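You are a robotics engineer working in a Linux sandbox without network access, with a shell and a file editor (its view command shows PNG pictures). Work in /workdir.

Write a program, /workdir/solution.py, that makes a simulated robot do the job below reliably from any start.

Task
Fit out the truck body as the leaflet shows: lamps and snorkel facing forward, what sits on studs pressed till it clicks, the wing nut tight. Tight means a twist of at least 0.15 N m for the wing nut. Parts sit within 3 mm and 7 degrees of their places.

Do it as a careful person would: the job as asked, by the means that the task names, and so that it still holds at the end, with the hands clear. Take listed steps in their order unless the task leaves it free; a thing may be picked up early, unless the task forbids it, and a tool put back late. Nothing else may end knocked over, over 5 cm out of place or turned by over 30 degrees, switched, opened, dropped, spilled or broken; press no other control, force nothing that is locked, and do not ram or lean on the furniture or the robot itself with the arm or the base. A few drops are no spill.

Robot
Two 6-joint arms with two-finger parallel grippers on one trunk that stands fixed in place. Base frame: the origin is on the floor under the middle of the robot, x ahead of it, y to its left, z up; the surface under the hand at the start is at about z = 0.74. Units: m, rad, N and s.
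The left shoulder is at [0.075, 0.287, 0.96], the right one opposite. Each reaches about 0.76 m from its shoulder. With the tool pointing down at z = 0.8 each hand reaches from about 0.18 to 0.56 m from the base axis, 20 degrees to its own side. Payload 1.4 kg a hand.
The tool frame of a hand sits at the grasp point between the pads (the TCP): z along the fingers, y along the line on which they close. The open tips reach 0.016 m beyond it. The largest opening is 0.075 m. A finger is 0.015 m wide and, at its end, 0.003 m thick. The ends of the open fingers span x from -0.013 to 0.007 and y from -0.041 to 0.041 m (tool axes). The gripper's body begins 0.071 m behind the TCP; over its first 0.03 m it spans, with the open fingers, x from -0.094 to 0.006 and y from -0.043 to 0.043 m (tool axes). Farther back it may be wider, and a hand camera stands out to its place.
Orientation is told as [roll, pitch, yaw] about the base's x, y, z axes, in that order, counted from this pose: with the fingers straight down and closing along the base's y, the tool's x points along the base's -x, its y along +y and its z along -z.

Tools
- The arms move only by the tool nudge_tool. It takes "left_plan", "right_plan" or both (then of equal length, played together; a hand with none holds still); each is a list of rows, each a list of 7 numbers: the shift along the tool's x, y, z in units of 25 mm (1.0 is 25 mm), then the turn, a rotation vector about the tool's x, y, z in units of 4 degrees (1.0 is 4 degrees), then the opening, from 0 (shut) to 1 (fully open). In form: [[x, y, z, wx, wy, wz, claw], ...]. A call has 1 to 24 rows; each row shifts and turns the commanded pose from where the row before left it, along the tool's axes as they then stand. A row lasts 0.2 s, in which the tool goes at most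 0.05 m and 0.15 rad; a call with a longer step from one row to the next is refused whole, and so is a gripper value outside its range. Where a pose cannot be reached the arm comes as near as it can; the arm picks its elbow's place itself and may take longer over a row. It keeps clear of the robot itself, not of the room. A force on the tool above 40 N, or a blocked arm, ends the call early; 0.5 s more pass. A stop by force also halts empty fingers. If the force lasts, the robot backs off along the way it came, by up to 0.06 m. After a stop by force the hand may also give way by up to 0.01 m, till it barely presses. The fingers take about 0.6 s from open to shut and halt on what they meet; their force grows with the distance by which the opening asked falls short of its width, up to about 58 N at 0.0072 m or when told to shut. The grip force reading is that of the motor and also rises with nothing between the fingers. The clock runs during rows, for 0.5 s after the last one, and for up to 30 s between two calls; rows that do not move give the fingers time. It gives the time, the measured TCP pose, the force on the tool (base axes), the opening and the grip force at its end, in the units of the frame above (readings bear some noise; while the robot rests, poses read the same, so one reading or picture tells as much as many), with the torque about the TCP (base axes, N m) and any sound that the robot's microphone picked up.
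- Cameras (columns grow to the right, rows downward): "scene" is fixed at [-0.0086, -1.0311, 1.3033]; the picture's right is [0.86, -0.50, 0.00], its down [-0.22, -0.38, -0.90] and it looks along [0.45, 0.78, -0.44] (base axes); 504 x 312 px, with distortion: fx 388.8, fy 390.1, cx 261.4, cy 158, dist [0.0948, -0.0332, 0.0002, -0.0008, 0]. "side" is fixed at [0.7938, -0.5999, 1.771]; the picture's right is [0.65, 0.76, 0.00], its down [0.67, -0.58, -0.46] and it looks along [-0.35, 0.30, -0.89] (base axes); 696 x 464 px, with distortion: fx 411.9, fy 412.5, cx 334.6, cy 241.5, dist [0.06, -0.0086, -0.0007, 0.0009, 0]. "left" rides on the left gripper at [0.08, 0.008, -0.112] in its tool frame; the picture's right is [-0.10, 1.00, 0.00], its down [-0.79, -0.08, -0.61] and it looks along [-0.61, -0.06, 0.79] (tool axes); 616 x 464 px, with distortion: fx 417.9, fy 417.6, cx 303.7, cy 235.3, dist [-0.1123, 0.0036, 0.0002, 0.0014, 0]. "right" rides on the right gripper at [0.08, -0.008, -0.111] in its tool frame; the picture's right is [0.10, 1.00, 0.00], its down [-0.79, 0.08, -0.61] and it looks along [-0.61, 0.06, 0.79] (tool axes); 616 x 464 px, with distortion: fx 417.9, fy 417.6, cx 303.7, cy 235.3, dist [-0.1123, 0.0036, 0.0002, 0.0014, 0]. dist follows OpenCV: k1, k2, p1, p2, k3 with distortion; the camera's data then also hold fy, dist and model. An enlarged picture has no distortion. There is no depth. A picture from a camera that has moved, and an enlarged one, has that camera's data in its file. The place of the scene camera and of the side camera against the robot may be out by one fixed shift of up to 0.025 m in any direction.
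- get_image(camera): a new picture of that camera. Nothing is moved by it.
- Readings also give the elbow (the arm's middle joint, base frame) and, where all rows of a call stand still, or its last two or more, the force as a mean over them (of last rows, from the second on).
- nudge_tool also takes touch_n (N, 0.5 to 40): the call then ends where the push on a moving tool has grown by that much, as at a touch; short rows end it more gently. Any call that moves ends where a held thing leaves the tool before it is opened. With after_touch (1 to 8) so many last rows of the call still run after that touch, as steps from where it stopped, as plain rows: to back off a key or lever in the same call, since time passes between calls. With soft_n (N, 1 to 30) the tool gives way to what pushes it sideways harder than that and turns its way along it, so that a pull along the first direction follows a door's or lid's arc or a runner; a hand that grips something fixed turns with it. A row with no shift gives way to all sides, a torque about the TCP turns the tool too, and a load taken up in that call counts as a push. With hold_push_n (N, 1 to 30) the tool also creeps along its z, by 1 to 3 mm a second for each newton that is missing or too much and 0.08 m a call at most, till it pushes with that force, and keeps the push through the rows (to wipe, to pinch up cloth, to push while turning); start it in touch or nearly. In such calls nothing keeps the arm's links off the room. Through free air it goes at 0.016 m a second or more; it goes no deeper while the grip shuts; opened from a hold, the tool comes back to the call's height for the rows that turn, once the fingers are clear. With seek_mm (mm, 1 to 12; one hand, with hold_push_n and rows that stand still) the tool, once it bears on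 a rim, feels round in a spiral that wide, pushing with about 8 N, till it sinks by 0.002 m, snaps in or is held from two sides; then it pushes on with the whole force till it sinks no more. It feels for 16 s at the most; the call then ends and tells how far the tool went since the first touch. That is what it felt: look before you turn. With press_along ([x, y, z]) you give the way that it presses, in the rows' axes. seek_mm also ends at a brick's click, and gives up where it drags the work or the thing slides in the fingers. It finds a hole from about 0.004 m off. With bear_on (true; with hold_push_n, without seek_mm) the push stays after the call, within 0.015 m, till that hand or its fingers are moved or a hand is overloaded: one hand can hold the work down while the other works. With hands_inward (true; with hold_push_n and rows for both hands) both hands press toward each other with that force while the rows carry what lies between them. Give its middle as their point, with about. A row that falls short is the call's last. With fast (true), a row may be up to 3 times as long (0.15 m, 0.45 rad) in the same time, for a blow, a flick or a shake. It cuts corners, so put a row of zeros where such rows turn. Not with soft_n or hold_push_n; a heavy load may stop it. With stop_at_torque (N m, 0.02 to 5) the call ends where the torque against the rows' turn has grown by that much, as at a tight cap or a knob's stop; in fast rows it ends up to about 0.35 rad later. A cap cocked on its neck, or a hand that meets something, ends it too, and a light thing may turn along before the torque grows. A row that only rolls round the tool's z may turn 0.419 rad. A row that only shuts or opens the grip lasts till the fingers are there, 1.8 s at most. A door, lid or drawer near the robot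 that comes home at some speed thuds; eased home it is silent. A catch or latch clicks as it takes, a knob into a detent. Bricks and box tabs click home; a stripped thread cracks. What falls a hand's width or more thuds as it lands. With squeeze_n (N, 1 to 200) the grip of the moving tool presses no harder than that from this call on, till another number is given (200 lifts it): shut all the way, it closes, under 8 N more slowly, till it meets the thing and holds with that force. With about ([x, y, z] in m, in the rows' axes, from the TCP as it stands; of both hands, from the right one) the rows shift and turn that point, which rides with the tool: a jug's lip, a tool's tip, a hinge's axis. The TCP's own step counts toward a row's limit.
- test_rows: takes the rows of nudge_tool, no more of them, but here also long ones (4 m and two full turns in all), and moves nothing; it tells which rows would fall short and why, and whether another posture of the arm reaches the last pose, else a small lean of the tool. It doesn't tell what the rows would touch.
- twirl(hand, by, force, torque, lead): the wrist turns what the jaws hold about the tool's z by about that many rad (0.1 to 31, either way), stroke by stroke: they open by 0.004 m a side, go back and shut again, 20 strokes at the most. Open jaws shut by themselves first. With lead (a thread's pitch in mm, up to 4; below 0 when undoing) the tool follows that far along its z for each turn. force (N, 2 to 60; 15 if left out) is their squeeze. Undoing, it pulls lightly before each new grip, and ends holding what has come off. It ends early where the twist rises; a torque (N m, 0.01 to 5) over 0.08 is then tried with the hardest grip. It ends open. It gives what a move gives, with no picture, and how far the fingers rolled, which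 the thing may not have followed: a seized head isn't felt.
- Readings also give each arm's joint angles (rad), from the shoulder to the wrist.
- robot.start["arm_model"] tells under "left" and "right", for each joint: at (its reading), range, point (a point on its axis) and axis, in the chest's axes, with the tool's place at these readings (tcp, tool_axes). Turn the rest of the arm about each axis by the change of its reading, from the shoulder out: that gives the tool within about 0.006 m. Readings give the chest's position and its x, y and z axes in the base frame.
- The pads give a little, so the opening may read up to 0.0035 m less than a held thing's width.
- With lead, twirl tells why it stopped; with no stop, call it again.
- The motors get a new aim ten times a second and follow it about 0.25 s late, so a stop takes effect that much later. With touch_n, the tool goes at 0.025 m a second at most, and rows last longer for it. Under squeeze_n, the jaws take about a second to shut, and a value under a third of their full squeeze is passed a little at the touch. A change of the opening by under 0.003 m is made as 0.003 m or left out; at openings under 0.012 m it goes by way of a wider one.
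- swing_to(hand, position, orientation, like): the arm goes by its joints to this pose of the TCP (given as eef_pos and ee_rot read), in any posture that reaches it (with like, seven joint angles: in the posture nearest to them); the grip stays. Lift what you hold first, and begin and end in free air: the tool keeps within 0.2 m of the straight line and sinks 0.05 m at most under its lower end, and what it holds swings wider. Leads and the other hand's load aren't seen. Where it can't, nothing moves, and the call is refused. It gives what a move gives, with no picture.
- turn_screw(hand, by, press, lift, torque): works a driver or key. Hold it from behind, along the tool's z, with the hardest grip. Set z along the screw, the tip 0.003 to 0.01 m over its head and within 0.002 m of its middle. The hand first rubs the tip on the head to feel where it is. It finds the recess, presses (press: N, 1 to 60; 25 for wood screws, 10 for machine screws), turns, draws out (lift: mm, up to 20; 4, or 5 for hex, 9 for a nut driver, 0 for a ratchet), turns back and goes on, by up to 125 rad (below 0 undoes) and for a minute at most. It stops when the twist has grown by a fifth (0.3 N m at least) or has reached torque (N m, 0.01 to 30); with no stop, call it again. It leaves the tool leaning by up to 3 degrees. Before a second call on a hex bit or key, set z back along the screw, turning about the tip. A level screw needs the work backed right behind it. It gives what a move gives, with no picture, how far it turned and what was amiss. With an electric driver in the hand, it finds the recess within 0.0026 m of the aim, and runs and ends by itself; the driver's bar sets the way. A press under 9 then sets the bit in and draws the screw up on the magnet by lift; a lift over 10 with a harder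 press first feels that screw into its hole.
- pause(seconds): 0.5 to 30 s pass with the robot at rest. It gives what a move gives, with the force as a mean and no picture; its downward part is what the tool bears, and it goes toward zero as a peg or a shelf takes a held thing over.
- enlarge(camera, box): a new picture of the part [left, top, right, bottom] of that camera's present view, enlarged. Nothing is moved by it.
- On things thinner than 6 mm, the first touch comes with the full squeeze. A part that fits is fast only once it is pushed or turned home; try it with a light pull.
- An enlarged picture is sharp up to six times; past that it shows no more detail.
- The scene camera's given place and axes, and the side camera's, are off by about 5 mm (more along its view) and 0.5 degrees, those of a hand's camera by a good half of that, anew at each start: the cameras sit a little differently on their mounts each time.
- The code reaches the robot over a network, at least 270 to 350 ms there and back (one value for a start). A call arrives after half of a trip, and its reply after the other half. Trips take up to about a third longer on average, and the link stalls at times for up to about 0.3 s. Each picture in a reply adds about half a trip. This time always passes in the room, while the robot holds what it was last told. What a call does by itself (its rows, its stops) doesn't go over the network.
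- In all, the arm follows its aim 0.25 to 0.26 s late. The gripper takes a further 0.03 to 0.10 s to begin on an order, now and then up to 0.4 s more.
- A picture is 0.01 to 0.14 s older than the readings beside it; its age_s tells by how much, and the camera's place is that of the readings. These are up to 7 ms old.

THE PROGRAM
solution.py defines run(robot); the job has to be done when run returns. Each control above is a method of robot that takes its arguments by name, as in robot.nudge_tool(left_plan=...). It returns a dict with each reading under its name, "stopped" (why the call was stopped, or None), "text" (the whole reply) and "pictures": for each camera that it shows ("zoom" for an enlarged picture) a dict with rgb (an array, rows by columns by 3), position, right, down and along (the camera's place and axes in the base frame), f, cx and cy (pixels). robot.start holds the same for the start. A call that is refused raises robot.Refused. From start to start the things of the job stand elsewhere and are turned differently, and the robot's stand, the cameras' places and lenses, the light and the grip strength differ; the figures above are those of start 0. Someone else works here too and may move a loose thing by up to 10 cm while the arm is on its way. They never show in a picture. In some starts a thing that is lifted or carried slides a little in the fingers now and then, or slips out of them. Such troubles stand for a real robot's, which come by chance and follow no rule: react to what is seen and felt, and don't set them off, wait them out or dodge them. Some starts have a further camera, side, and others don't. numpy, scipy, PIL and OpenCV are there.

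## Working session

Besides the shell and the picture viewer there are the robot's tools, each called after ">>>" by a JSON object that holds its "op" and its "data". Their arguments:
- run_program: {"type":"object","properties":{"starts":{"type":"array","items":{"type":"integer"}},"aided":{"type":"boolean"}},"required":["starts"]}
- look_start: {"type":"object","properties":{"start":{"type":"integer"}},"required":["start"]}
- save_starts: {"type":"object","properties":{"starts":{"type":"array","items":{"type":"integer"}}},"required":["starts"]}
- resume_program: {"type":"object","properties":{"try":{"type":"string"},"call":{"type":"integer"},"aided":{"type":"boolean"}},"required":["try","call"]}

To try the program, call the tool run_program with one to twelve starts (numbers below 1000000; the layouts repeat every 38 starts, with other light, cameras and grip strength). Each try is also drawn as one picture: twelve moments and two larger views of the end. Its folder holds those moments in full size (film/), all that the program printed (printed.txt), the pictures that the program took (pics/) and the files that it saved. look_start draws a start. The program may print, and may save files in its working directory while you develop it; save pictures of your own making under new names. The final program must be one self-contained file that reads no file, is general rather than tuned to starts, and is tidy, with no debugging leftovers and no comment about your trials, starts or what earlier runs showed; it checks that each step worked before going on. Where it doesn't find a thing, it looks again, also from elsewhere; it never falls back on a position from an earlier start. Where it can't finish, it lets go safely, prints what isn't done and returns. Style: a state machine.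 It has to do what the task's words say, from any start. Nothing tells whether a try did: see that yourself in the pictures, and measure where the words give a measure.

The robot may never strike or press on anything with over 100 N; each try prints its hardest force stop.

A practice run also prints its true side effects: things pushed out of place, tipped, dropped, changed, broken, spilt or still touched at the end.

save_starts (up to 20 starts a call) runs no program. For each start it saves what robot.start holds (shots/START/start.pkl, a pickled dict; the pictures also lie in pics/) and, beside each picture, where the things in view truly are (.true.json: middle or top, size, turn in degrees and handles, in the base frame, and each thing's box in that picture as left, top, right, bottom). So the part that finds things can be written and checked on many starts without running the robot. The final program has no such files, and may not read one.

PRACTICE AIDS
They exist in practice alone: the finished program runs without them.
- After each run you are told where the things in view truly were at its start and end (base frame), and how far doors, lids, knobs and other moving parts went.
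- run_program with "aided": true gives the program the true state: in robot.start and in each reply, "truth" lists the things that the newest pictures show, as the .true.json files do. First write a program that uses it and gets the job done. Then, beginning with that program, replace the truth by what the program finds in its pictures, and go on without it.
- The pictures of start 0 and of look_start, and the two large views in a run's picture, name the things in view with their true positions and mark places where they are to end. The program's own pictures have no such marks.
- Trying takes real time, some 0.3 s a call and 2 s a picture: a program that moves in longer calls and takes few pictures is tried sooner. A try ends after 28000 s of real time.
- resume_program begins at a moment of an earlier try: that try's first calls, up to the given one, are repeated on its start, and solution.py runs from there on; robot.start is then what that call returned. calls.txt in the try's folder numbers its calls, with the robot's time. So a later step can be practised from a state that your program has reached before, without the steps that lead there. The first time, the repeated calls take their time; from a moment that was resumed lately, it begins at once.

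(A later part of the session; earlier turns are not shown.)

```bash
cd /workdir; cat src/i_plan.py
```

```text
# ---------------------------------------------------------------- choosing hands, grasps and ways round

BACK_OFF = 0.04
GAZE = np.array([-0.61, 0, 0.79])  # of a hand's camera, in the tool's axes
SIGHT = MM * np.linspace((60, 0, -81, 0), (12, 0, -8, 0), 9)  # and its line to what the fingers hold
ARMS_LENGTH = 0.57  # how far from its shoulder a hand works on the table with ease
REGRASP = 1.5  # what it costs to put a thing down and take it anew
BULKY = {'leaflet': 999, 'rack': 4, 'pallet': 1.5, 'tyre': 1.5, 'bull bar': 1.5}  # and to put some things aside
AWKWARD = {'board': 2, 'snorkel': 0.5, 'cooler': 0.5, 'nut': 0.3}  # how much the hardest steps count in placing the truck
WINGS = Pinch((0, 0, 0), Y, 36, ())  # the fingers' way round the nut's wings
ROUND_THE_NUT = Grasps(Grasp(WINGS, pose(rot_y(tilt * DEG) @ DOWN, 5.5 * MM * Z) @ shift(-0.016 * Z), abs(tilt) / 12) for tilt in (0, 6, -6, 12, -12))


@dataclasses.dataclass
class Move:
    """A thing, as turned by one of its twins, is taken to a place: on its base, or on the table if there is none."""
    thing: Thing
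    twin: np.ndarray
    arm: Arm
    grasp: Grasp
    place: np.ndarray
    base: Thing = None
    origin: np.ndarray = None  # where on the table it came from


def lean(tools):
    return np.arccos(np.clip(-tools[..., 2, 2], -1, 1))


def heading_of(place):
    return np.arctan2(place[1, 0], place[0, 0])


def slide(start, end, pitch):
    """Poses about so far apart that lead from one pose on the table to another."""
    step = np.r_[end[:3, 3] - start[:3, 3], vector_of(end[:3, :3] @ start[:3, :3].T)]
    count = 1 + int((norm(step[:3]) + 0.2 * norm(step[3:])) / pitch)
    return displaced(start, np.arange(1, count + 1)[:, None] / count * step)


def lies_on(thing, pallet):
    return clearance(placed(shift(-0.008 * Z) @ thing.pose, thing.solid.balls), [(pallet.solid, pallet.pose)], 0) < 0.004 and thing.middle[2] > PALLET_Z


def on_post(nut, truck):
    beside, above, tilt = nut.misfit(truck.pose @ seats_of(JOB[-1])[0])
    return nut.parent is truck and beside < 5 * MM and above < 11 * MM and tilt < 15 * DEG


def cheapest(options, costs):
    """The option with the least sum of costs. Each option's costs are worked out one by one, and only as long as it may win."""
    pending = [costs(option) for option in options]
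    totals = np.array([next(terms) for terms in pending], float)
    while (term := next(pending[totals.argmin()], None)) is not None:
        totals[totals.argmin()] += term
    return options[totals.argmin()]


def strain(arm, tools, rise, fine, force):
    """What it costs an arm to work at each of some tool poses: infinite where it cannot get there, back off and rise."""
    costs = np.full(len(tools), np.inf)
    rough, margins = backward(arm.hand, tools)
    near = np.flatnonzero(margins > -0.25)
    if len(near):
        at = displaced(tools[near], -arm.errors @ arm.effects(rough[near])[1])
        postures, margins = backward(arm.hand, np.stack([at, at @ shift(-0.025 * Z), shift(rise * Z) @ at], 1))
        margins = (margins + (0, 0.03, 0.03)).min(1)
        good = (margins > 0.06) & (np.abs(postures - postures[:, :1]).max((1, 2)) < 0.6)
        costs[near] = np.where(good, np.clip(1.3 - margins / 0.2, 0, None), np.inf)
        shy = np.minimum(shyness(at[good]), shyness(at[good] @ shift(-BACK_OFF * Z)) + 0.002)
        costs[near[good]] += np.where(shy > 0, np.clip(1.5 - shy / 0.01, 0, None), np.inf)
        elbow = np.maximum(postures[:, 0, 2] - BEND, 0.1)  # a stretched arm is unsteady
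        costs[near] += np.where(elbow > 0.4, (0.62 / elbow) ** 3, np.inf) if fine else (0.35 / elbow) ** 2
        if fine:  # and a wrist far from over the work gives way to a push
            points, axes, _ = chain(arm.hand, postures[:, 0])
            ways = np.cross(axes, at[:, None, :3, 3] - points)
            strongest = LONGEST_LEAD / norm((ways * ways[..., 2:] / STIFFNESS[:, None]).sum(1), axis=1)
            costs[near] += np.clip((np.abs(ways[:, 3:5, 2]).max(1) - 0.13) / 0.04, 0, None) + np.clip((force - strongest) / 4, 0, 2.5)
            costs[near] += np.clip((0.6 + at[:, 2, :3] @ GAZE) / 0.25, 0, 1.2)  # a camera that looks level shows little of the truck
    return costs + (lean(tools) / ((38 if fine else 70) * DEG)) ** 2


def tightness(spaces, places, obstacles):
    """What it costs to squeeze the hand in between other things."""
    room = clearance(placed(places, spaces), obstacles, TABLE_Z + 0.2 * MM, 0.003)
    return np.where(room > 0.6 * MM, 1 - room / 0.003, np.inf)


class Planner:
    def __init__(self, world):
        self.world, self.arms, self.random = world, list(world.arms.values()), np.random.default_rng(0)
        self.shunned = []   # arms and tool poses at which something went wrong
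        self.reserved = []  # solids and poses where nothing may be put down
        self.refused = []   # and those at which that went wrong
        self.stubborn = collections.Counter()  # how often each thing could not be put aside

    def costs(self, grasps, places, obstacles, entry=None, force=0):
        """For each arm, pose and grasp, what it costs to take or leave a thing; with an entry, on studs that high, pushing with a force."""
        tools = (places[:, None] @ grasps.tools).reshape(-1, 4, 4)
        lowest = np.array([(grasps.sweeps @ np.float32([*place[2, :3], -1])).min(1) + place[2, 3] for place in places]).ravel()
        costs, which = np.full((len(self.arms), len(tools)), np.inf), np.flatnonzero((lean(tools) < 75 * DEG) & (lowest > TABLE_Z))
        for row, arm in zip(costs, self.arms):
            row[which] = strain(arm, tools[which], 0.015 + (entry or 0) * MM, entry is not None, force)
        which = np.flatnonzero(np.isfinite(costs).any(0))
        if len(which):
            costs[:, which] += tightness(grasps.sweeps[which % len(grasps)], places[which // len(grasps)], obstacles)
            costs[:, which] += (entry is None) * (clearance(placed(tools[which], SIGHT), obstacles, 0, 0.005) < 0.004)
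        for row, arm in zip(costs, self.arms):
            which = np.flatnonzero(np.isfinite(row))
            if len(which):
                row[which[clearance(link_balls(arm.hand, backward(arm.hand, tools[which])[0]), obstacles[:-1]) < 0.012]] = np.inf
        for arm, tool in self.shunned:
            costs[self.arms.index(arm)] += 1.5 * np.exp(-(((tools - tool) / (0.6, 0.6, 0.6, 0.03)) ** 2).sum((1, 2)))
        lopsided = np.array([grasp.pinch.lopsided and entry is not None for grasp in grasps])
        return costs.reshape(len(self.arms), len(places), len(grasps)) + 3 * REGRASP * lopsided

    def efforts(self, *task):
        """For each arm and grasp, the least of these costs, and at which pose that is."""
        costs = self.costs(*task)
        return costs.min(1), costs.argmin(1)

    def strokes(self, seat, obstacles):
        """The cost of the easiest stroke that turns the nut on, its arm, the tool's pose at its start, and its angle."""
        places, lengths = seat @ spins(24)[::-1], np.arange(7, 13)
        costs = self.costs(ROUND_THE_NUT, places, obstacles, 0) + ROUND_THE_NUT.costs
        costs = np.array([np.max([np.roll(costs, -k, 1) for k in range(length + 1)], 0) + (12 - length) / 4 for length in lengths])
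        length, arm, start, grasp = np.unravel_index(costs.argmin(), costs.shape)
        return costs.min(), self.arms[arm], places[start] @ ROUND_THE_NUT.tools[grasp], lengths[length] * 15 * DEG

    def rough_grasps(self, thing):
        def feasible(tools):
            low = placed(tools, hand_balls(0.02)[::3]) @ (0, 0, 1, -1)
            return (low.min(1) > max(thing.bottom - 7 * MM, TABLE_Z - 3 * MM)) & (np.max([backward(hand, tools)[1] for hand in HANDS], 0) > -0.1)
        return thing.kind.rough_grasps(thing.pose, feasible, self.random)

    def scattered(self, solid, lies, farthest=ARMS_LENGTH, both=False):
        """Poses of a solid all over the table, so far from a shoulder at most, or from both."""
        axes, low, high = self.world.table()
        spots = carry(axes, np.c_[self.random.uniform(low, high, (12000, 2)), np.zeros(12000)])
        reach = np.sort(from_shoulders(spots))
        spots = spots[(reach[:, 0] > 0.17) & (reach[:, int(both)] < farthest)]
        return resting(solid, turns(2, self.random.uniform(0, 2 * np.pi, len(spots))) @ np.array(lies)[self.random.integers(len(lies), size=len(spots))], spots)

    def around(self, solid, places):
        """Poses of a solid on the table that are close to some others."""
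        places = np.array(places)[self.random.integers(len(places), size=400)]
        spots = places[:, :3, :3] @ solid.middle + places[:, :3, 3] + self.random.normal(0, 0.035, (len(places), 3))
        return resting(solid, turns(2, self.random.normal(0, 0.3, len(places))) @ places[:, :3, :3], spots)

    def free(self, kind, places, obstacles, count):
        """So many of some poses at which a kind of thing lies free on the table, each with what it costs if narrow, near the edge or unsteady."""
        found = []
        for some in np.array_split(places, 1 + len(places) // 400):
            balls = placed(some, kind.solid.balls[:60])
            room, brink = clearance(balls, obstacles + self.reserved + self.refused, 0, 0.035), self.world.inland(balls[..., :3]).min(1) + 0.3 * kind.solid.radius
            good = (brink > 0.025) & (room > 0.014)
            found += zip(some[good], (1 - room / 0.035 + (4 - brink / 0.016).clip(0) + 8 * bool(kind.rolls) * (some[:, 2, 2] < 0.5))[good])
            if len(found) >= count:
                break
        return found[:count]

    def route(self, things, final, direct=True):
        """The first move of the easiest way for one of some like things to a goal that costs each arm and grasp so much.

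        The move has no place if it goes straight there."""
        kind, holding = things[0].kind, things[0].kind.grasps.costs
        takings, twins = map(np.array, zip(*[self.efforts(kind.grasps, thing.pose @ kind.twins, self.world.obstacles(thing), None if thing.parent is None else kind.entry)
                                             for thing in things]))
        leavings, places, further = [final], [None], np.zeros(1)
        totals = (takings + holding + final)[None] + (0 if direct else np.inf)
        obstacles, lies = self.world.obstacles(*things[:len(things) == 1]), kind.leavings
        for turn in range(10):
            if totals.min() < (REGRASP + final.min() + 1 if turn % 3 or turn < 6 else np.inf) or not np.isfinite(final.min() + (turn > 1 and takings.min())):
                break
            best = [places[k] for k in np.argsort(totals.min((1, 2, 3))[1:])[:5] + 1 if np.isfinite(totals[k].min())]
            lies = lies + [settled(kind, thing.pose)[:3, :3] for thing in things] * (turn == 5)
            tries = self.around(kind.solid, best) if best and turn % 3 else self.scattered(kind.solid, lies, ARMS_LENGTH + 0.012 * turn, direct and turn % 2)
            for place, narrow in self.free(kind, tries, obstacles, 30 if best and turn else 60):
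                leavings.append(self.efforts(kind.grasps, place[None], obstacles + self.reserved[-1:])[0] + narrow / 4)
                places.append(place)
            stack = np.array(leavings)
            hops = [((leaving + holding)[np.isfinite(leaving)] + stack[:, np.isfinite(leaving)]).min(1, initial=np.inf) for leaving in leavings]
            further = dijkstra(np.array(hops) + REGRASP, indices=0)
            totals = takings + holding + (stack + further[:, None, None])[:, None]
            totals[0] += 0 if direct else np.inf
        where, which, arm, grasp = np.unravel_index(totals.argmin(), totals.shape)
        log('PLAN', things[0].name, 'direct', totals[0].min(), 'best', totals.min(), 'further', further[where], 'take', takings.min(), 'final', final.min(), len(places))  # dev
        if np.isfinite(totals.min()):
            return Move(things[which], kind.twins[twins[which, arm, grasp]], self.arms[arm], kind.grasps[grasp], places[where])
        stuck = [thing for thing, taking in zip(things, takings) if not np.isfinite(taking + np.array(leavings)[1:]).any()]
        if not stuck or not np.isfinite(final.min()):
            raise Trouble(f'no way to move the {things[0].name} was found')
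        return self.rescue(stuck[self.random.integers(len(stuck))], holding + (np.array(leavings) + further[:, None, None]).min(0).clip(None, 12))

    def rescue(self, thing, onward):
        """A move that takes a thing, by any hold, to just over where it can be taken properly, by a grasp that costs little from there on."""
        grasps, obstacles = Grasps(self.rough_grasps(thing) + thing.kind.grasps), self.world.obstacles(thing)
        taking = self.efforts(grasps, thing.pose[None], obstacles)[0] + grasps.costs
        if not np.isfinite(taking.min()):
            raise Trouble(f'no hold on the {thing.name} was found')
        best = taking.min(0).argsort()[:24]
        grasps, least, move = Grasps([grasps[k] for k in best]), np.inf, None
        tries = self.scattered(thing.solid, [settled(thing.kind, thing.pose)[:3, :3]], ARMS_LENGTH + 0.03)
        for count, (place, narrow) in enumerate(self.free(thing.kind, tries, obstacles, 600)):
            costs = taking[:, best] + self.efforts(grasps, shift(0.012 * Z) @ place[None], obstacles)[0] + narrow
            if costs.min() < least:
                costs += (self.efforts(thing.kind.grasps, place @ thing.kind.twins, obstacles + self.reserved[-1:])[0] + onward).min() - onward.min()
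            if costs.min() < least:
                least, (arm, grasp) = costs.min(), np.unravel_index(costs.argmin(), costs.shape)
                move = Move(thing, np.eye(4), self.arms[arm], grasps[grasp], place)
            if move and count > 150:
                break
        log('PLAN rescue', thing.name, taking.min(), least)  # dev
        if not move:
            raise Trouble(f'no free place for the {thing.name} was found')
        return move

    def bring(self, things, goals, base=None):
        """The next move that takes one of some like things to one of some poses on a base, or on the table."""
        kind, riders = things[0].kind, [thing for thing in things if thing.parent is not None or base is None]
        final, goal = self.efforts(kind.grasps, goals if base is None else base.pose @ goals, self.world.obstacles(*riders), base and kind.entry, kind.push)
        move = self.route(riders or things, final)
        if move.place is None:
            move.place, move.base = goals[goal[self.arms.index(move.arm), kind.grasps.index(move.grasp)]], base
        return move

    def homeward(self, thing):
        """The next move that takes a thing back to about where it stood."""
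        steps = np.array(list(itertools.product((0, -0.02, 0.02), (0, -0.02, 0.02), [0], [0], [0], (0, -0.33, 0.33))))
        places = displaced(thing.home, steps[np.abs(steps).sum(1).argsort()])
        room = clearance(placed(places, thing.solid.balls), self.world.obstacles(thing), 0, 0.01)
        return self.bring([thing], (places[room > room.max() - 0.003][:, None] @ thing.kind.twins).reshape(-1, 4, 4))

    def aside(self, thing, berth):
        """A move that takes a thing off the reserved part of the table, to where it is handy later on."""
        steps = [step for step in JOB if step.name == thing.name]
        ends = berth @ seats_on_truck(steps[0]) if steps else thing.home[None]
        around = [(KINDS['truck'].solid, berth)] * len(steps[:1]) + [STAND]
        return self.route([thing], self.efforts(thing.kind.grasps, ends, around, thing.kind.entry)[0].clip(None, 3), False)

    # -------- the truck's place

    def lane(self, truck, berth):
        """The space that the truck crosses on its way to a pose."""
        return [(KINDS['berth'].solid, place) for place in slide(truck.pose, berth, 0.03)]

    def in_lane(self, truck, berth):
        """The loose things that the truck would come close to: what lies on another first, then the biggest."""
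        lane, loose = self.lane(truck, berth), [thing for thing in self.world.things if thing.parent is None and thing is not truck]
        found = [thing for thing in loose if clearance(placed(thing.pose, thing.solid.balls), lane, 0) < (0.002 if thing.name == 'leaflet' else 0.012)]
        above = [thing for thing in loose if any(one.name == 'pallet' and lies_on(thing, one) for one in found)]
        return above + sorted([thing for thing in found if thing not in above], key=lambda thing: -thing.solid.radius)

    def load(self, truck, place):
        """The truck and what is on it, were it at another pose."""
        return [(thing.solid, place @ inv(truck.pose) @ thing.pose) for thing in self.world.things if thing.rides_on(truck)]

    def eases(self, truck):
        """For each loose part, a function that tells what it costs to take it beside some solids in the truck's stead."""
        def ease(thing, rough, solids):
            obstacles = solids + self.world.obstacles(thing, truck)
            least = self.efforts(thing.kind.grasps, thing.pose @ thing.kind.twins, obstacles)[0].min()
            if np.isfinite(least) or not rough():
                return least
            return REGRASP + (self.efforts(rough(), thing.pose[None], obstacles)[0] + rough().costs).min()
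        return {thing: functools.partial(ease, thing, functools.cache(functools.partial(self.rough_grasps, thing)))
                for thing in self.world.things if thing.parent is None and any(step.name == thing.name for step in JOB)}

    def reach(self, step, place, urgency):
        """What a step costs with the truck at a pose; more for an arm to which the parts must be passed."""
        kind, obstacles = KINDS[step.name], built(place, JOB[:JOB.index(step)]) + [STAND]
        if step.name == 'nut':
            return self.strokes(place @ seats_of(step)[0], obstacles)[0]
        loose = np.reshape([thing.middle for thing in self.world.named(step.name) if thing.parent is None], (-1, 3))
        passing = REGRASP * urgency ** 2 * (from_shoulders(loose) > ARMS_LENGTH).any(0)
        return (self.efforts(kind.grasps, place @ seats_on_truck(step), obstacles, kind.entry, kind.push)[0].min(1) + passing).min()

    def berth(self, truck, steps, urgency):
        """A pose for the truck, and the things to be moved first since they are in its way or would be hemmed in there.

        The pose frees parts that cannot be taken now, or else suits the next of some steps and the hardest ones."""
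        def costs(place):
            yield -REGRASP if place is here else 3 * gap(here, place)[0] + \
                sum(BULKY.get(thing.name, 0.5) + 3 * self.stubborn[thing] ** 2 for thing in self.in_lane(truck, place))
            yield from (weight * min(self.reach(step, place, urgency if step is steps[0] else 1), 8) for step, weight in weights.items() if weight)
            yield from (weight * min(eases[thing](self.load(truck, place)), 60) for thing, weight in wedged.items() if weight)
        here, heading, eases = truck.pose, heading_of(truck.pose), self.eases(truck)
        weights = {step: AWKWARD.get(step.name, 0) for step in steps}
        weights[steps[0]] = urgency * max(weights[steps[0]], 1)
        now = {thing: ease(self.load(truck, here)) for thing, ease in eases.items()}
        wedged = {thing: (urgency - 1) * (thing.name == steps[0].name) if np.isfinite(now[thing]) else 1 for thing in eases}
        turned = rot_z(np.sign(heading) * np.clip(abs(heading), 85 * DEG, 95 * DEG))
        berth = cheapest([here] + [pose(turned, (x, y, TABLE_Z)) for x in np.arange(0.38, 0.49, 0.02) for y in np.arange(-0.24, 0.25, 0.04)], costs)
        berth = berth if apart(here, berth, 0.02, 6 * DEG) else here
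        blockers = [] if berth is here else self.in_lane(truck, berth)
        hemmed = [thing for thing, ease in eases.items() if thing not in blockers and self.stubborn[thing] < 2 and
                  ease(self.load(truck, berth) if thing.name == 'rack' else built(berth, JOB)) > now[thing] + 2 * REGRASP]
        return berth, blockers + hemmed

    def tow(self, truck, berth):
        """A move that slides the truck to a pose, or as far toward it as one hold allows."""
        grasps, places = truck.kind.grasps, np.array(slide(truck.pose, berth, 0.03))
        costs = [self.efforts(grasps, place[None], self.load(truck, place) + [STAND])[0] for place in places]
        costs = np.maximum.accumulate(np.maximum(costs, self.efforts(grasps, truck.pose[None], self.world.obstacles())[0]))
        hand = hand_balls(0.02)
        room = clearance(placed(truck.pose @ grasps.tools, hand[hand[:, 2] < -0.012]), self.load(truck, truck.pose), 0, 0.012)
        levers = np.cross(grasps.tools[:, :3, 3], unit((inv(truck.pose) @ berth)[:3, 3]))[:, 2]
        costs += grasps.costs + (lean(grasps.tools) / (30 * DEG)) ** 4 + (0.012 - room) / 0.004 + (levers / 0.15) ** 4
        costs[:-1] += 3 + np.arange(len(places) - 1)[::-1, None, None] / 10
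        log('PLAN tow', costs.min((1, 2)))  # dev
        if not np.isfinite(costs.min()):
            raise Trouble('no hold on the truck was found')
        far, arm, grasp = np.unravel_index(costs.argmin(), costs.shape)
        return Move(truck, np.eye(4), self.arms[arm], grasps[grasp], places[far])

    def way_out(self, move):
        """A place on the table for what a hand holds, as it now lies in the fingers."""
        thing, grasps = move.thing, Grasps([Grasp(move.grasp.pinch, inv(move.thing.local))])
        obstacles = self.world.obstacles(thing)
        free = self.free(thing.kind, self.scattered(thing.solid, thing.kind.leavings), obstacles, 200)
        costs = np.array([narrow + self.efforts(grasps, place[None], obstacles)[0][self.arms.index(move.arm), 0] for place, narrow in free])
        if np.isfinite(costs.min(initial=np.inf)):
            return free[costs.argmin()][0]
        if move.origin is None:
            raise Trouble(f'no free place for the {thing.name} was found')
        return move.origin

    def poke(self, thing):
        """The arm, and its tool's pose on a thing, with which to press it home."""
        pokes = thing.kind.pokes
        costs = self.efforts(pokes, thing.pose[None], self.world.obstacles(), 0, thing.kind.push + 4)[0] + lean(pokes.tools) / (25 * DEG)
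        if not np.isfinite(costs.min()):
            raise Trouble(f'the {thing.name} cannot be pressed')
        arm, which = np.unravel_index(costs.argmin(), costs.shape)
        return self.arms[arm], pokes.tools[which]
```

```bash
cd /workdir; cat src/e_parts.py; cat src/h_survey.py
```

```text
# ---------------------------------------------------------------- the parts: how each can be held, and where it belongs

@dataclasses.dataclass(eq=False)
class Pinch:
    """Where the fingers can close on a thing (mm, in its own axes)."""
    point: tuple
    axis: np.ndarray
    width: float
    depths: tuple   # how far the fingertips may reach past the point
    cost: float = 0.0
    arc: float = 180     # by how many degrees the hand may be turned about the axis
    skims: bool = False  # the fingertips have to slide on the table
    lopsided: bool = False  # it is hard to fit the thing by this hold


@dataclasses.dataclass(eq=False)
class Grasp:
    pinch: Pinch
    tool: np.ndarray
    cost: float = 0.0
    rough: bool = False  # the pads do not lie flat on the thing, which may turn between them

    @property
    def width(self):
        return self.pinch.width * MM


class Grasps(list):
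    """Grasps with their poses, the spaces they need and their costs as arrays."""

    def __init__(self, grasps):
        super().__init__(grasps)
        self.tools = np.array([grasp.tool for grasp in self]).reshape(-1, 4, 4)
        self.costs, self.widths = np.array([grasp.cost for grasp in self]), np.array([grasp.width for grasp in self])

    def sweeps(self):
        return sweeps(self.tools, self.widths + 6 * MM)

    def where(self, good):
        return Grasps(itertools.compress(self, good))


def spins(count):
    return poses(turns(2, np.arange(count) * 2 * np.pi / count), np.zeros(3))


UPRIGHT = np.eye(3)


@dataclasses.dataclass(eq=False)
class Kind:
    """What is known of a kind of thing beforehand. Lengths are in mm, in the thing's own axes."""
    pieces: object
    pinches: tuple = ()
    folds: int = 1            # it is the same again after this part of a turn about its z
    pegs: tuple = ((0, 0),)   # where studs, or the walls of a holder, first meet it
    entry: float = 6          # how high over its seat they do so
    crown: tuple = None       # where a fingertip can press it home, if it clicks
    push: float = 0           # and with how many newtons
    rests: tuple = (UPRIGHT,)  # how it usually lies on the table
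    wobble: float = 0.3       # and by how many degrees it may lean from that
    topples: float = 0        # from how many degrees about its y it falls back upright when let go
    rolls: tuple = ()         # how it lies once it has rolled, if it does not stay on its side
    ends: tuple = ()          # more points at which it can be got hold of

    def solid(self):
        return Solid(self.pieces())

    def feet(self, place):
        """Where its pegs are at a pose."""
        return carry(place, MM * np.array([(x, y, 0) for x, y in self.pegs]))

    def twins(self):
        return spins(self.folds)

    def lies(self):
        """Every way in which it can come to rest, also after a fall."""
        found, corners = [*self.rests, *self.rolls], self.solid.corners - self.solid.balls[:, :3].mean(0)
        ups = -ConvexHull(corners).equations[:, :3]
        tipped = turns(2, np.arange(8) * np.pi / 4) @ rot_x(10 * DEG) @ Z
        for up in ups[(ups @ corners.T).min(1).argsort()[::-1]]:
            lie = rot_of(unit(np.cross(up, Z) + 1e-9 * X) * np.arccos(np.clip(up[2], -1, 1)))
            steady = (tipped @ lie @ corners.T).min(1).max() < (corners @ up).min() + 0.1 * MM
            if steady and (self.twins[:, :3, :3] @ up @ np.array(found)[:, 2].T).max() < np.cos(25 * DEG):
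                found.append(lie)
        return found

    @property
    def leavings(self):
        """The ways in which it may be put down."""
        tilts = [rot_y(share * self.topples * DEG) for share in (-1, -0.5, 0.5, 1) if self.topples]
        return [*self.rests, *tilts]

    def grasps(self):
        """Every way to hold the thing that keeps the hand off the rest of it."""
        found = []
        for pinch in self.pinches:
            start = unit(np.cross(pinch.axis, X if abs(pinch.axis[0]) < 0.01 else Z if abs(pinch.axis[2]) < 0.01 else Y))
            for angle, side, depth in itertools.product(np.arange(-pinch.arc, pinch.arc, 7.5) * DEG, SIDES, pinch.depths):
                along, across = rot_of(pinch.axis * angle) @ start, side * pinch.axis
                tool = pose(np.c_[np.cross(across, along), across, along], MM * (pinch.point + along * (depth - 16)))
                found.append(Grasp(pinch, tool, pinch.cost + 1 - depth / max(pinch.depths)))
        return self.fitting(found)

    def fitting(self, grasps):
        grasps, itself = Grasps(grasps), [(self.solid, np.eye(4))]
        grasps = grasps.where(clearance(sweeps(grasps.tools, grasps.widths + 5 * MM, 0), itself, -1, MM) > 0.3 * MM)
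        faces = grasps.tools[:, None] @ poses(np.eye(3), np.outer(grasps.widths / 2 + MM, SIDES)[..., None] * Y)
        return grasps.where(clearance(placed(faces, FINGER_FACE), itself, -1, MM).min(1) > 0.2 * MM)

    def rough_grasps(self, place, feasible, random):
        """Ways to get hold of the thing at a pose from any side, among the tool poses that pass a test; if few do, also close to those."""
        ways = np.radians(list(itertools.product(range(0, 360, 15), (0, 12, -12, 24, -24), range(-56, 57, 8))))
        rotations = place[:3, :3].T @ turns(2, ways[:, 0]) @ turns(0, ways[:, 1]) @ turns(1, ways[:, 2]) @ DOWN
        points = np.unique(np.vstack([carry(twin, [pinch.point for pinch in self.pinches] + list(self.ends)) for twin in self.twins]).round(), axis=0)
        tools = np.array([poses(rotations, MM * (point + rotations[..., 2] * (depth - 16))) for point in points for depth in (6, 2)]).reshape(-1, 4, 4)
        tools = tools[feasible(place @ tools)]
        if 0 < len(tools) < 1000:
            others = displaced(random.choice(tools, 4000), random.normal(0, np.repeat((1.5 * MM, 5 * DEG), 3), (4000, 6)))
            tools = np.vstack([tools, others[feasible(place @ others)]])
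        across = np.arange(-34, 35)
        pad = MM * np.float32([(x, y, z, 0) for y in across for x in (-5, 0, 5) for z in (6, 11, 15)])
        inside = clearance(placed(tools, pad).reshape(-1, len(across), 3, 3, 4), [(self.solid, np.eye(4))], -1, MM) <= 0
        free, found = ~inside.any(2), []
        lows, highs = np.where(free & (across <= 0), across, -99).max(1), np.where(free & (across >= 0), across, 99).min(1)
        for tool, low, high, widths in zip(tools, lows, highs, inside.sum(1)):
            if 4 < high - low < 64 and widths[1] > widths.max() - 4:  # a wedge would be squeezed out
                point = carry(tool, MM * np.array([0, (low + high) / 2, 12]))
                pinch, slant = Pinch(point / MM, tool[:3, 1], high - low - 1, ()), abs(place[2, :3] @ tool[:3, 1])
                found.append(Grasp(pinch, tool @ shift(MM * Y * (low + high) / 2), 2 * slant + norm(point - self.solid.middle) / 0.05, True))
        return self.fitting(found)

    def pokes(self):
        """Ways to set the shut fingertips on its crown."""
        shut = Pinch(self.crown, Y, -6, ())
        leans = [rot_z(way) @ rot_y(tilt) @ rot_z(-way) for tilt in np.arange(0, 41, 10) * DEG for way in np.arange(8 if tilt else 1) * np.pi / 4]
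        tools = (poses(np.array(leans), MM * np.array(self.crown))[:, None] @ spins(8) @ pose(DOWN, (0, 0, 0.016))).reshape(-1, 4, 4)
        return Grasps(Grasp(shut, shift(Z * ((self.crown[2] + 1.5) * MM - placed(tool, FINGER_BALLS)[:, 2].min())) @ tool) for tool in tools)


def can_kind(paint):
    pinches = Pinch((0, 0, 31), Y, 33.5, (8, 5)), Pinch((0, 0, 33), X, 15.4, (8, 5)), Pinch((0, 0, 20), Y, 33.5, (5, 2), 0.7)
    return Kind(lambda: can(paint), pinches, 2, ((0, 17), (0, -17)), 14)


def round_pinches(point, axis, about, angles, width, depths, cost=0.0):
    """Pinches on something round, whose axes are turned about it by some degrees."""
    return [Pinch(point, rot_of(about * angle * DEG) @ axis, width, depths, cost + abs(angle) / 60) for angle in angles]


ROLL = 18 * DEG  # by which the nut rolls till a wing touches the table
KINDS = {
    'leaflet': Kind(leaflet, wobble=0.03), 'stand': Kind(stand), 'berth': Kind(lambda: [(slab(486, 194, 0, 150), 'tan', 'none')]),
    'truck': Kind(truck, [Pinch((x, side * 92.4, 80), Y, 5, (13, 10, 7), (-x - 100) / 50) for x in (-105, -125, -145) for side in SIDES] +
                  [Pinch((-228.9, y, 80), X, 5, (13, 10), 4) for y in (-60, 0, 60)], wobble=0.03),
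    'pallet': Kind(pallet, [Pinch((side * 16, 0, 9), X, 7, (3.5, 2)) for side in SIDES], 2),
    'rack': Kind(rack, [pinch for x in (-25, 0, 22) for side in SIDES for pinch in
                        round_pinches((x, side * 76.8, 29.3), Y, X, (0, 25, -25, 45, -45), 5.6, (12, 7), abs(x) / 40)],
                 pegs=((31.6, 48), (31.6, -48), (-52.7, 58), (-52.7, -58)), crown=(-10, 0, 11.3), push=24),
    'lamp': Kind(lamp, round_pinches((2.5, 0, 18.6), Y, X, (0, 15, -15, 30, -30), 20, (7, 5, 3)) +
                 [Pinch((0, 0, 18.6), X, 14, (7, 4), 0.2), Pinch((2, 0, 14.3), Z, 28.6, (6, 3), 1)],
                 crown=(3, 0, 28.6), push=17, rests=(rot_y(-90 * DEG), UPRIGHT)),
    'board': Kind(board, [Pinch((0, 0, 5), Y, 28, (4, 3))], 2, ((29, 0), (-29, 0)), crown=(0, 0, 7.6), push=24, ends=((25, 0, 5), (43, 0, 4))),
    'case': Kind(case, [Pinch((0, 0, 21), Y, 36, (10, 6)), Pinch((0, 0, 21), X, 57, (10, 6))], 2, ((16, 0), (-16, 0)), crown=(0, 0, 28), push=24),
    'snorkel': Kind(snorkel, [Pinch((0, 0, z), rot_z(a * DEG) @ X, 11.4, (7, 4, 2), cost) for z, cost in ((22, 0), (42, 0.2)) for a in (0, 45, 90, 135)] +
                    [Pinch((0, 0, 63), Y, 10.4, (10, 6), 0.2)], crown=(2, 0, 70.2), push=24, rests=(rot_x(93 * DEG), rot_x(-93 * DEG), UPRIGHT), wobble=1, ends=((0, 0, 6),)),
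    'winch': Kind(winch, [Pinch((0, 0, 18), Y, 46, (9, 5, 3)), Pinch((0, 0, 17), X, 19.7, (7, 5), 0.3), Pinch((0, 0, 13), Z, 26, (7, 4), 0.7)],
                  2, ((0, 14), (0, -14)), crown=(0, 0, 26), push=24, rests=(rot_y(93 * DEG), UPRIGHT), wobble=1, topples=18),
    'bull bar': Kind(bull_bar, round_pinches((0, 0, 72.1), X, Y, (20, -20), 8, (10, 6)) +
                     [Pinch((0, 0, 72.1), X, 8, (10, 6), 1.3), Pinch((0, 0, 40.5), Z, 5, (5, 3), 0.5)] +
                     [Pinch((0, side * 62, z), Y, 8, (6, 4, 2), 1, lopsided=True) for side in SIDES for z in (19, 27, 48)],
                     2, ((0, 62), (0, -62)), crown=(0, 0, 76.1), push=24, rests=(rot_y(96 * DEG), UPRIGHT)),
    'water can': can_kind('blue'), 'fuel can': can_kind('red'),
    'cooler': Kind(cooler, [Pinch((0, 0, 28), Y, 50.5, (10, 6)), Pinch((0, 0, 28), X, 35, (10, 6))], 2, ((0, 14), (0, -14)), crown=(0, 0, 36.3), push=24),
    'extinguisher': Kind(extinguisher, [Pinch((0, 0, 28), Y, 13.6, (8, 5, 2))], 12, entry=14),
    'tyre': Kind(tyre, [Pinch((0, 0, 28), Y, 16, (6, 4))], 12, entry=42, ends=((35, 0, 27),)),
    'nut': Kind(wing_nut, [Pinch((0, 0, 13), Y, 31.6, (6, 4, 3, 1.5), 0.3), Pinch((0, 0, 6), X, 13.6, (3.5, 2))] +
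                [Pinch((-3, 0, 13), rot_z(side * ROLL / 2) @ Y, 31.6, (4, 3, 2, 1), 0.7, 37.5, True) for side in SIDES],
                2, entry=9, rests=(rot_y(90 * DEG), UPRIGHT), wobble=5, topples=26, rolls=[rot_y(90 * DEG) @ rot_z(side * ROLL) for side in SIDES], ends=((0, 0, 6),)),
}

STAND = (KINDS['stand'].solid, np.eye(4))
Step = collections.namedtuple('Step', 'name base at')  # a kind, what it goes on, and where (mm)

JOB = [Step('rack', 'truck', (-7.9, 0, 148.1)),
       *[Step('lamp', 'rack', (59.4, y, 11.3)) for y in (57, 19, -19, -57)],
       *[Step('board', 'rack', (-10.5, y, 11.3)) for y in (47, -47)],
       Step('case', 'rack', (-10.4, 0, 11.3)), Step('snorkel', 'truck', (96.4, -79.9, 85.8)),
       Step('winch', 'truck', (226.9, 0, 34.5)), Step('bull bar', 'truck', (226.9, 0, 34.5)),
       Step('water can', 'truck', (-186.3, -52, 62.3)), Step('fuel can', 'truck', (-208.3, -52, 62.3)),
       Step('cooler', 'truck', (-112.7, -50, 62.3)), Step('extinguisher', 'truck', (-157.4, -51.9, 62.3)),
       Step('tyre', 'truck', (-156.6, 38.1, 62.3)), Step('nut', 'truck', (-156.6, 38.1, 95.3))]


def seats_of(step):
    """The poses on its base at which a step's part is in its place."""
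    return shift(np.multiply(step.at, MM)) @ (spins(12) if step.name == 'nut' else KINDS[step.name].twins)


def seats_on_truck(step):
    return (seats_of(JOB[0]) if step.base == 'rack' else np.eye(4)) @ seats_of(step)


def built(place, steps):
    """The solids and poses of a truck at a pose that has the parts of some steps on it."""
    return [(KINDS['truck'].solid, place)] + [(KINDS[step.name].solid, place @ seats_on_truck(step)[0]) for step in steps]


# ---------------------------------------------------------------- finding things

# paints by which things are noticed: the kinds that show each, how high it lies (mm), and its least and most area (mm2)
SIGNS = {
    'orange': (('board',), 19, 700, 4500), 'green': (('case',), 20, 500, 4500), 'blue': (('water can',), 25, 160, 2600),
    'teal': (('cooler',), 15, 80, 2600), 'yellow': (('lamp',), 14, 55, 420), 'brass': (('nut',), 7, 40, 750),
    'red': (('fuel can', 'winch', 'extinguisher'), 20, 40, 2600), 'white': (('tyre', 'cooler'), 33, 550, 2600),
    'black': (('rack', 'tyre', 'snorkel'), 12, 320, 30000), 'steel': (('bull bar',), 20, 800, 16000),
    'wood': (('pallet',), 8, 2000, 7000),
}
FAINT = ('board', 'bull bar', 'extinguisher', 'rack')  # their edges never match a picture very well
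WORKSPACE = np.array([(0.14, -0.85), (0.86, 0.75)])
NEEDED = collections.Counter([name for name, _, _ in JOB] + ['truck', 'pallet'])
CELLS = np.mgrid[0.18:0.8:0.05, -0.75:0.6:0.05, TABLE_Z + 0.01:1:1].reshape(3, -1).T
PALLET_Z = TABLE_Z + 12 * MM
FINGERS_BAND = 0.27  # how far down a hand camera's rays may point before the hand crowds its picture


def coverage(view, scene, index):
    """How much the pixels that a shape of a scene would cover speak for it: their mean, and their area."""
    shape, place = scene[index]
    corners = view.pixels(carry(place, shape.corners))
    low, high = corners.min(0).clip(0, view.size - 1), corners.max(0).clip(0, view.size - 1)
    pixels = low + (high - low) * (np.indices((36, 36)).reshape(2, -1).T + 0.5) / 36
    _, which, _, paint, _ = cast(scene, view.rays(pixels))
    own = which == index
    if not own.any():
        return 0.0, 0.0
    tones = tone(view.colours(pixels[own]))
    odds = (likeness(tones, paint[own]) + 0.03) / np.maximum(likeness(tones, 0), 0.1)
    return np.log(odds).mean(), own.mean() * (high - low).prod() * (carry(place, shape.middle)[2] / view.focus[0]) ** 2


def rate(view, scene, index, spread):
    """Fits a shape of a scene to a view: how much speaks for it in all, the match, and how much its paints do."""
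    match = Match(view, scene, index, spread, search(view, scene, index, spread)[0])
    likely, area = coverage(view, [*scene[:index], (scene[index][0], match.place), *scene[index + 1:]], index)
< truncated lines 254-321 >
...l(thing, spins(2)[1])
            raise Trouble(f'the {thing.name} faces the other way')

    def taken(self, view):
        """The pixels of a view that the hands, the robot's stand and known things account for; a missing board may lie on the pallet."""
        eye = view.camera.pose @ view.offset
        scene = self.world.scene(eye)
        if view.taken[0] != len(scene):
            coarse = np.stack(np.meshgrid(np.arange(1.5, view.size[0], 4), np.arange(1.5, view.size[1], 4)), -1)
            _, which, _, paint, _ = cast(scene, view.rays(coarse.reshape(-1, 2)))
            hits = ((which >= 0) & ((paint != PAINT_INDEX['wood']) | ('board' not in self.missing()))).reshape(coarse.shape[:2]).astype(np.uint8)
            if view.camera.parent is not None:
                hits[view.rays(coarse)[..., 1] > FINGERS_BAND] = 1
            view.taken = len(scene), cv2.dilate(cv2.resize(hits, tuple(view.size), interpolation=cv2.INTER_NEAREST), np.ones((9, 9), np.uint8))
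        return view.taken[1]

    def spots(self, view, paint, height, least, most):
        """Places where a paint shows and nothing known accounts for it."""
        eye = view.camera.pose @ view.offset
        mask = glints(view) if paint == 'steel' else view.like(PAINT_INDEX[paint]) > np.maximum(0.25, view.like(0))
        mask = mask.astype(np.uint8)
        if paint != 'steel':
            mask = cv2.morphologyEx(mask, cv2.MORPH_OPEN, np.ones((3, 3), np.uint8))
        mask &= 1 - self.taken(view)
        _, _, sizes, centres = cv2.connectedComponentsWithStats(cv2.morphologyEx(mask, cv2.MORPH_CLOSE, np.ones((5, 5), np.uint8)))
        level = inv(eye) @ shift(Z * (TABLE_Z + height * MM))
        rays = view.rays(centres[1:])
        points = on_plane(level, rays) + Z * (TABLE_Z + height * MM)
        areas = sizes[1:, 4] * rays[:, 2] ** 3 * (norm(points - eye[:3, 3], axis=1) / view.focus[0] / MM) ** 2
        good = (areas > least) & (areas < most) & (points[:, :2] > WORKSPACE[0]).all(1) & (points[:, :2] < WORKSPACE[1]).all(1)
        return points[good][np.argsort(-areas[good])]

    def attitudes(self, name):
        """The ways in which a kind of thing may lie, and by how many degrees it may lean from them: more ways the longer it has been lost."""
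        kind = KINDS[name]
        if name == 'truck' or not any(thing.name == name for thing in self.world.lost):
            return kind.rests, kind.wobble
        if self.overdue[name] < 2:
            return kind.lies, kind.wobble
        return [rot_of(axis * side * 30 * DEG) @ lie for lie in kind.lies for axis in (X, Y) for side in SIDES] + kind.lies, 10

    def identify(self, view, names, spot, height=TABLE_Z):
        """The likeliest of some kinds near a spot, with its pose; None if the likeness is too poor to be sure."""
        eye = view.camera.pose @ view.offset
        keep_case('identify', self.world, view, names=names, spot=spot, height=height)  # dev
        scene, trials, best = self.world.scene(eye) + [None], [], None
        blur = self.world.spread_between(None, view.camera)
        for name in names:
            kind, (rests, wobble) = KINDS[name], self.attitudes(name)
            step = (15 if kind.solid.radius > 0.04 else 22.5) * DEG
            for rest, yaw in [(rest, yaw) for rest in rests for yaw in np.arange(0, 2 * np.pi / (kind.folds if abs(rest[2, 2]) > 0.9 else 1) - 1e-6, step)]:
                middle = carry(resting(kind.solid, rest, spot, height), kind.solid.middle)
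                along_ray = spot + (spot - eye[:3, 3]) * (middle[2] - spot[2]) / (spot[2] - eye[2, 3])
                place = resting(kind.solid, rot_z(yaw) @ rest, along_ray, height)
                scene[-1] = (kind.solid, inv(eye) @ place)
                spread = lying_spread(kind.solid, place, 3 + (0.3 if name == 'bull bar' else 0.17) * kind.solid.radius / MM, 8, wobble)
                guess, score = search(view, scene, len(scene) - 1, spread, effort=0.4)
                trials.append((score, name, guess))
        trials.sort(key=lambda trial: -trial[0])
        for name in names:
            kind = KINDS[name]
            for _, _, guess in [trial for trial in trials if trial[1] == name][:6]:
                scene[-1] = (kind.solid, guess)
                change = adjoint(inv(view.offset @ guess))
                spread = lying_spread(kind.solid, eye @ guess, 4, 6, self.attitudes(name)[1]) + change @ blur @ change.T
                worth, match, likely = rate(view, scene, len(scene) - 1, spread)
                if match.length > 1.5 * kind.solid.radius and (best is None or worth > best[0]):
                    best = worth, name, eye @ match.place, match.quality, likely
        if best is None:
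            return None
        _, name, place, quality, likely = best
        solid = KINDS[name].solid
        points = carry(inv(eye) @ place, solid.balls[:, :3])
        shown = (view.holds(view.pixels(points)) & (cast(scene[:-1], unit(points))[0] > norm(points, axis=1))).mean()
        room = clearance(placed(place, solid.balls), [(thing.solid, thing.pose) for thing in self.world.things] + [STAND], 0)
        log('  identify', view.camera.name, names, spot, name, 'q', quality, 'l', likely, 'shown', shown, 'room', room / MM, carry(place, solid.middle))  # dev
        _LOG['identify'] = name, place, quality, likely, shown, room  # dev
        if name == 'truck':
            return (name, place) if likely > 0 and quality > 0.42 and shown > 0.3 else None
        if likely > 0 and room > -0.003 and quality > 0.58:
            middle = carry(place, solid.middle)
            trusted = name in FAINT or any(name == hint and norm(middle - there) < 0.012 for hint, there in self.hinted)
            least = max(0.58 + 0.05 * (room < 0.008) + 0.4 * max(0.75 - shown, 0), 0 if trusted else 0.66)
            if shown > {'rack': 0.7, 'snorkel': 0.9}.get(name, 0.5) and quality > least:
                return name, place
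            self.hints.append((name, middle))

    def enter(self, view, name, place, height=TABLE_Z):
        """Adds a thing that a view shows to the world."""
        thing = self.world.admit(name, place)
        thing.faith = 0
        if self.overdue.pop(name, 0) > 1 and gap(place, settled(thing.kind, place, height))[1] > 6 * DEG:
            self.world.put(thing, None, place, spread_of(5, 5))
        else:
            self.world.lay(thing, view.camera, height, 10 if name in ('truck', 'leaflet') else 3)
        if name != 'leaflet':
            self.world.see(view, thing, 0.3)
        return thing

    def find_truck(self, view):
        for spot in self.spots(view, 'tan', 85, 12000, 200000)[:2]:
            found = self.identify(view, ('truck',), spot)
            if found:
                return self.enter(view, *found)

    def find_leaflet(self, view):
        """The leaflet stands behind the truck; it is known by its dense print on white."""
        light = view.tones[..., 0]
        busy = cv2.blur(np.abs(light - cv2.blur(light, (3, 3))), (7, 7)) > 0.012
        paper = cv2.dilate(((light > PAINT_TONES[0, 0] + 0.1) & (np.abs(view.tones[..., 1:]).max(-1) < 0.05)).astype(np.uint8), np.ones((7, 7)))
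        printed = (busy * paper).astype(np.float32)
        across, up = np.mgrid[-1.2:1.21:0.1, -0.14:1.15:0.08].reshape(2, -1)
        points, inside = MM * np.c_[149 * up, 212 * across, 260 * up], (np.abs(across) < 1.01) & (up > 0) & (up < 1)
        eye, random = view.camera.pose @ view.offset, np.random.default_rng(0)
        open_to_view = 1 - self.taken(view).astype(np.float32)
        trials, scale = np.c_[self.world.named('truck')[0].middle[None, :2] + (0.22, 0), 0], np.array([0.08, 0.12, 0.12])
        for _ in range(7):
            trials = (trials[:, None] + scale * random.normal(size=(len(trials), 1500 // len(trials), 3))).reshape(-1, 3)
            places = poses(turns(2, trials[:, 2]), np.c_[trials[:, :2], np.full(len(trials), TABLE_Z)])
            pixels = view.pixels(placed(inv(eye) @ places, np.c_[points, 0 * up])[..., :3]).astype(np.float32)
            votes = cv2.remap((printed - 0.45) * open_to_view, pixels, None, cv2.INTER_NEAREST)
            scores = votes @ np.where(inside, 1, -0.6) / inside.sum() - 0.1 * trials[:, 2] ** 2
            trials, scale = trials[np.argsort(-scores)[:15]], 0.6 * scale
        log('  leaflet', trials[0], scores.max())  # dev
        if scores.max() > 0.15:
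            self.enter(view, 'leaflet', places[scores.argmax()])

    def missing(self):
        return [name for name, count in NEEDED.items() if len(self.world.named(name)) < count]

    def discover(self, view):
        """Looks closely at each spot in a view that may be a missing thing."""
        if 'truck' in self.missing() and not self.find_truck(view):
            return
        fallen = [thing.name for thing in self.world.lost if thing.name in ('lamp', 'winch')]
        for paint, (names, *limits) in [*SIGNS.items(), ('black', (fallen, 10, 150, 1200))]:
            tried = []
            while set(names) & set(self.missing()) and len(tried) < 5:
                spots = [spot for spot in self.spots(view, paint, *limits) if all(norm(spot - old) > 0.012 for old in tried)]
                if not spots:
                    break
                tried.append(spots[0])
                wanted = [name for name in names if name in self.missing()]
                close = self.driver.picture(view.camera, spots[0], 0.015 + 1.3 * max(KINDS[name].solid.radius for name in wanted))
                on_pallet = paint == 'orange' and all(norm(pallet.middle - spots[0]) < 0.045 for pallet in self.world.named('pallet'))
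                height = PALLET_Z if on_pallet else TABLE_Z
                found = self.identify(close, names, spots[0], height)
                if found and found[0] in wanted:
                    self.enter(close, *found, height)
                snap(self.world, close)  # dev
        boards = self.world.named('board')
        if 'pallet' in self.missing() and len(boards) == 2:
            self.enter(view, 'pallet', pose(boards[0].pose[:3, :3], np.r_[(boards[0].middle + boards[1].middle)[:2] / 2, TABLE_Z]))

    def sights(self, arm, postures, points):
        """For each posture, how well the hand's camera would show each of some points, 0 to 1."""
        camera = self.world.cameras[arm.hand]
        eyes = arm.tool(postures) @ camera.local
        local = (points - eyes[:, None, :3, 3]) @ eyes[:, :3, :3]
        pixels, distance = camera.pixels(local), norm(local, axis=-1)
        shown = (local[..., 2] > 0.05) & ((pixels > 45) & (pixels < camera.size - 45)).all(-1) & (unit(local)[..., 1] < FINGERS_BAND - 0.05)
        hand = [(PALM, inv(camera.local))] + [(shape, inv(camera.local) @ shift(side * Y * (arm.width / 2 - 0.004))) for shape, side in zip(FINGERS, SIDES)]
        shown[shown] = (cast(hand, unit(local[shown]))[1] < 0) & (cast(hand, unit(local[shown]) + 0.07 * Y)[1] < 0)
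        rows, columns = np.nonzero(shown)
        rising = unit(eyes[rows, :3, 3] - points[columns])
        ray = points[columns, None] + rising[:, None] * np.arange(0.012, 0.25, 0.025)[:, None]
        big = [(thing.solid, thing.pose) for thing in self.world.things if thing.name in ('truck', 'leaflet')] + self.world.obstacles()[-1:]
        shown[rows, columns] = (clearance(np.concatenate([ray, 0 * ray[..., :1]], -1), big, 0, 0.005) > 0.004) & (rising[:, 2] > 0.5)
        return shown * np.clip(0.45 / distance, 0, 1)

    def vantage(self, arm, points, weights):
        """A posture high over the table from which the hand's camera shows the most of some points, and how well it does."""
        swivel, out, height, lean, roll = self.random.uniform((-1.3, 0.12, 0.96, -0.6, -2), (1.3, 0.55, 1.12, 0.5, 2), (400, 5)).T
        spots = SHOULDERS[arm.hand] * (1, 1, 0) + np.c_[out * np.cos(swivel), out * np.sin(swivel), height]
        postures, margins = arm.posture(poses(turns(2, swivel) @ turns(1, lean) @ DOWN @ turns(2, roll), spots))
        postures = postures[(margins > 0.08) & (np.abs(spots[:, 1]) < 0.7) & (spots[:, 1] * SHOULDERS[arm.hand][1] > -0.02)]
        postures = postures[self.driver.room(arm, postures, hand_balls(OPEN), self.world.obstacles(arm), False) > 0.039]
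        sights = self.sights(arm, postures, points)
        best = (sights @ weights / (3 + norm(postures - arm.q, axis=1))).argmax()
        return postures[best], sights[best]

    def scan(self, points, weights, most):
        """Takes the hands' cameras round to show some points till nothing is missing."""
        for _ in range(most):
            weights = weights + 4 * closeness(points, [spot for name, spot in self.hints if name in self.missing()], 0.04).clip(None, 1)
            self.hinted, self.hints = self.hinted + self.hints, []
            if not self.missing() or weights.max() < 0.1:
                return
            options = [(arm, *self.vantage(arm, points, weights)) for arm in self.world.arms.values() if arm.held is None]
            arm, posture, sight = max(options, key=lambda option: option[2] @ weights)
            log('scan', arm.hand, posture, sight @ weights, weights.sum(), self.missing())  # dev
            weights = weights * (1 - 0.85 * sight)
            try:
                self.driver.travel(arm, posture)
            except Trouble as trouble:
                log('  trouble', trouble)  # dev
                continue
            self.take_in(self.driver.picture(self.world.cameras[arm.hand]))
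            if 'truck' in self.missing() or not self.world.named('leaflet'):
                self.overview()

    def take_in(self, view):
        self.world.see_fingers(view)
        self.world.see_grid(view)
        self.read(view, self.world.things)
        self.discover(view)
        snap(self.world, view)  # dev

    def overview(self):
        """Looks for the truck and the leaflet with the fixed cameras."""
        for camera in self.world.cameras.values():
            if camera.parent is None:
                view = self.driver.picture(camera)
                if self.world.named('truck'):
                    self.world.see(view, self.world.named('truck')[0])
                if (self.world.named('truck') or self.find_truck(view)) and not self.world.named('leaflet'):
                    self.find_leaflet(view)
                snap(self.world, view)  # dev

    def search(self):
        """Looks for what is missing, first of all round the places where things were lost."""
        if 'truck' in self.missing():
            self.overview()
        self.scan(CELLS, 0.15 + 3 * closeness(CELLS, [thing.middle for thing in self.world.lost], 0.08), 12)
        self.overdue.update(self.missing())

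    def survey(self):
        self.overview()
        for hand in HANDS:
            self.take_in(self.driver.picture(self.world.cameras[hand]))
        self.scan(CELLS, np.exp(-0.5 * (((CELLS[:, :2] - (0.3, -0.1)) / (0.27, 0.5)) ** 2).sum(1)), 24)
```

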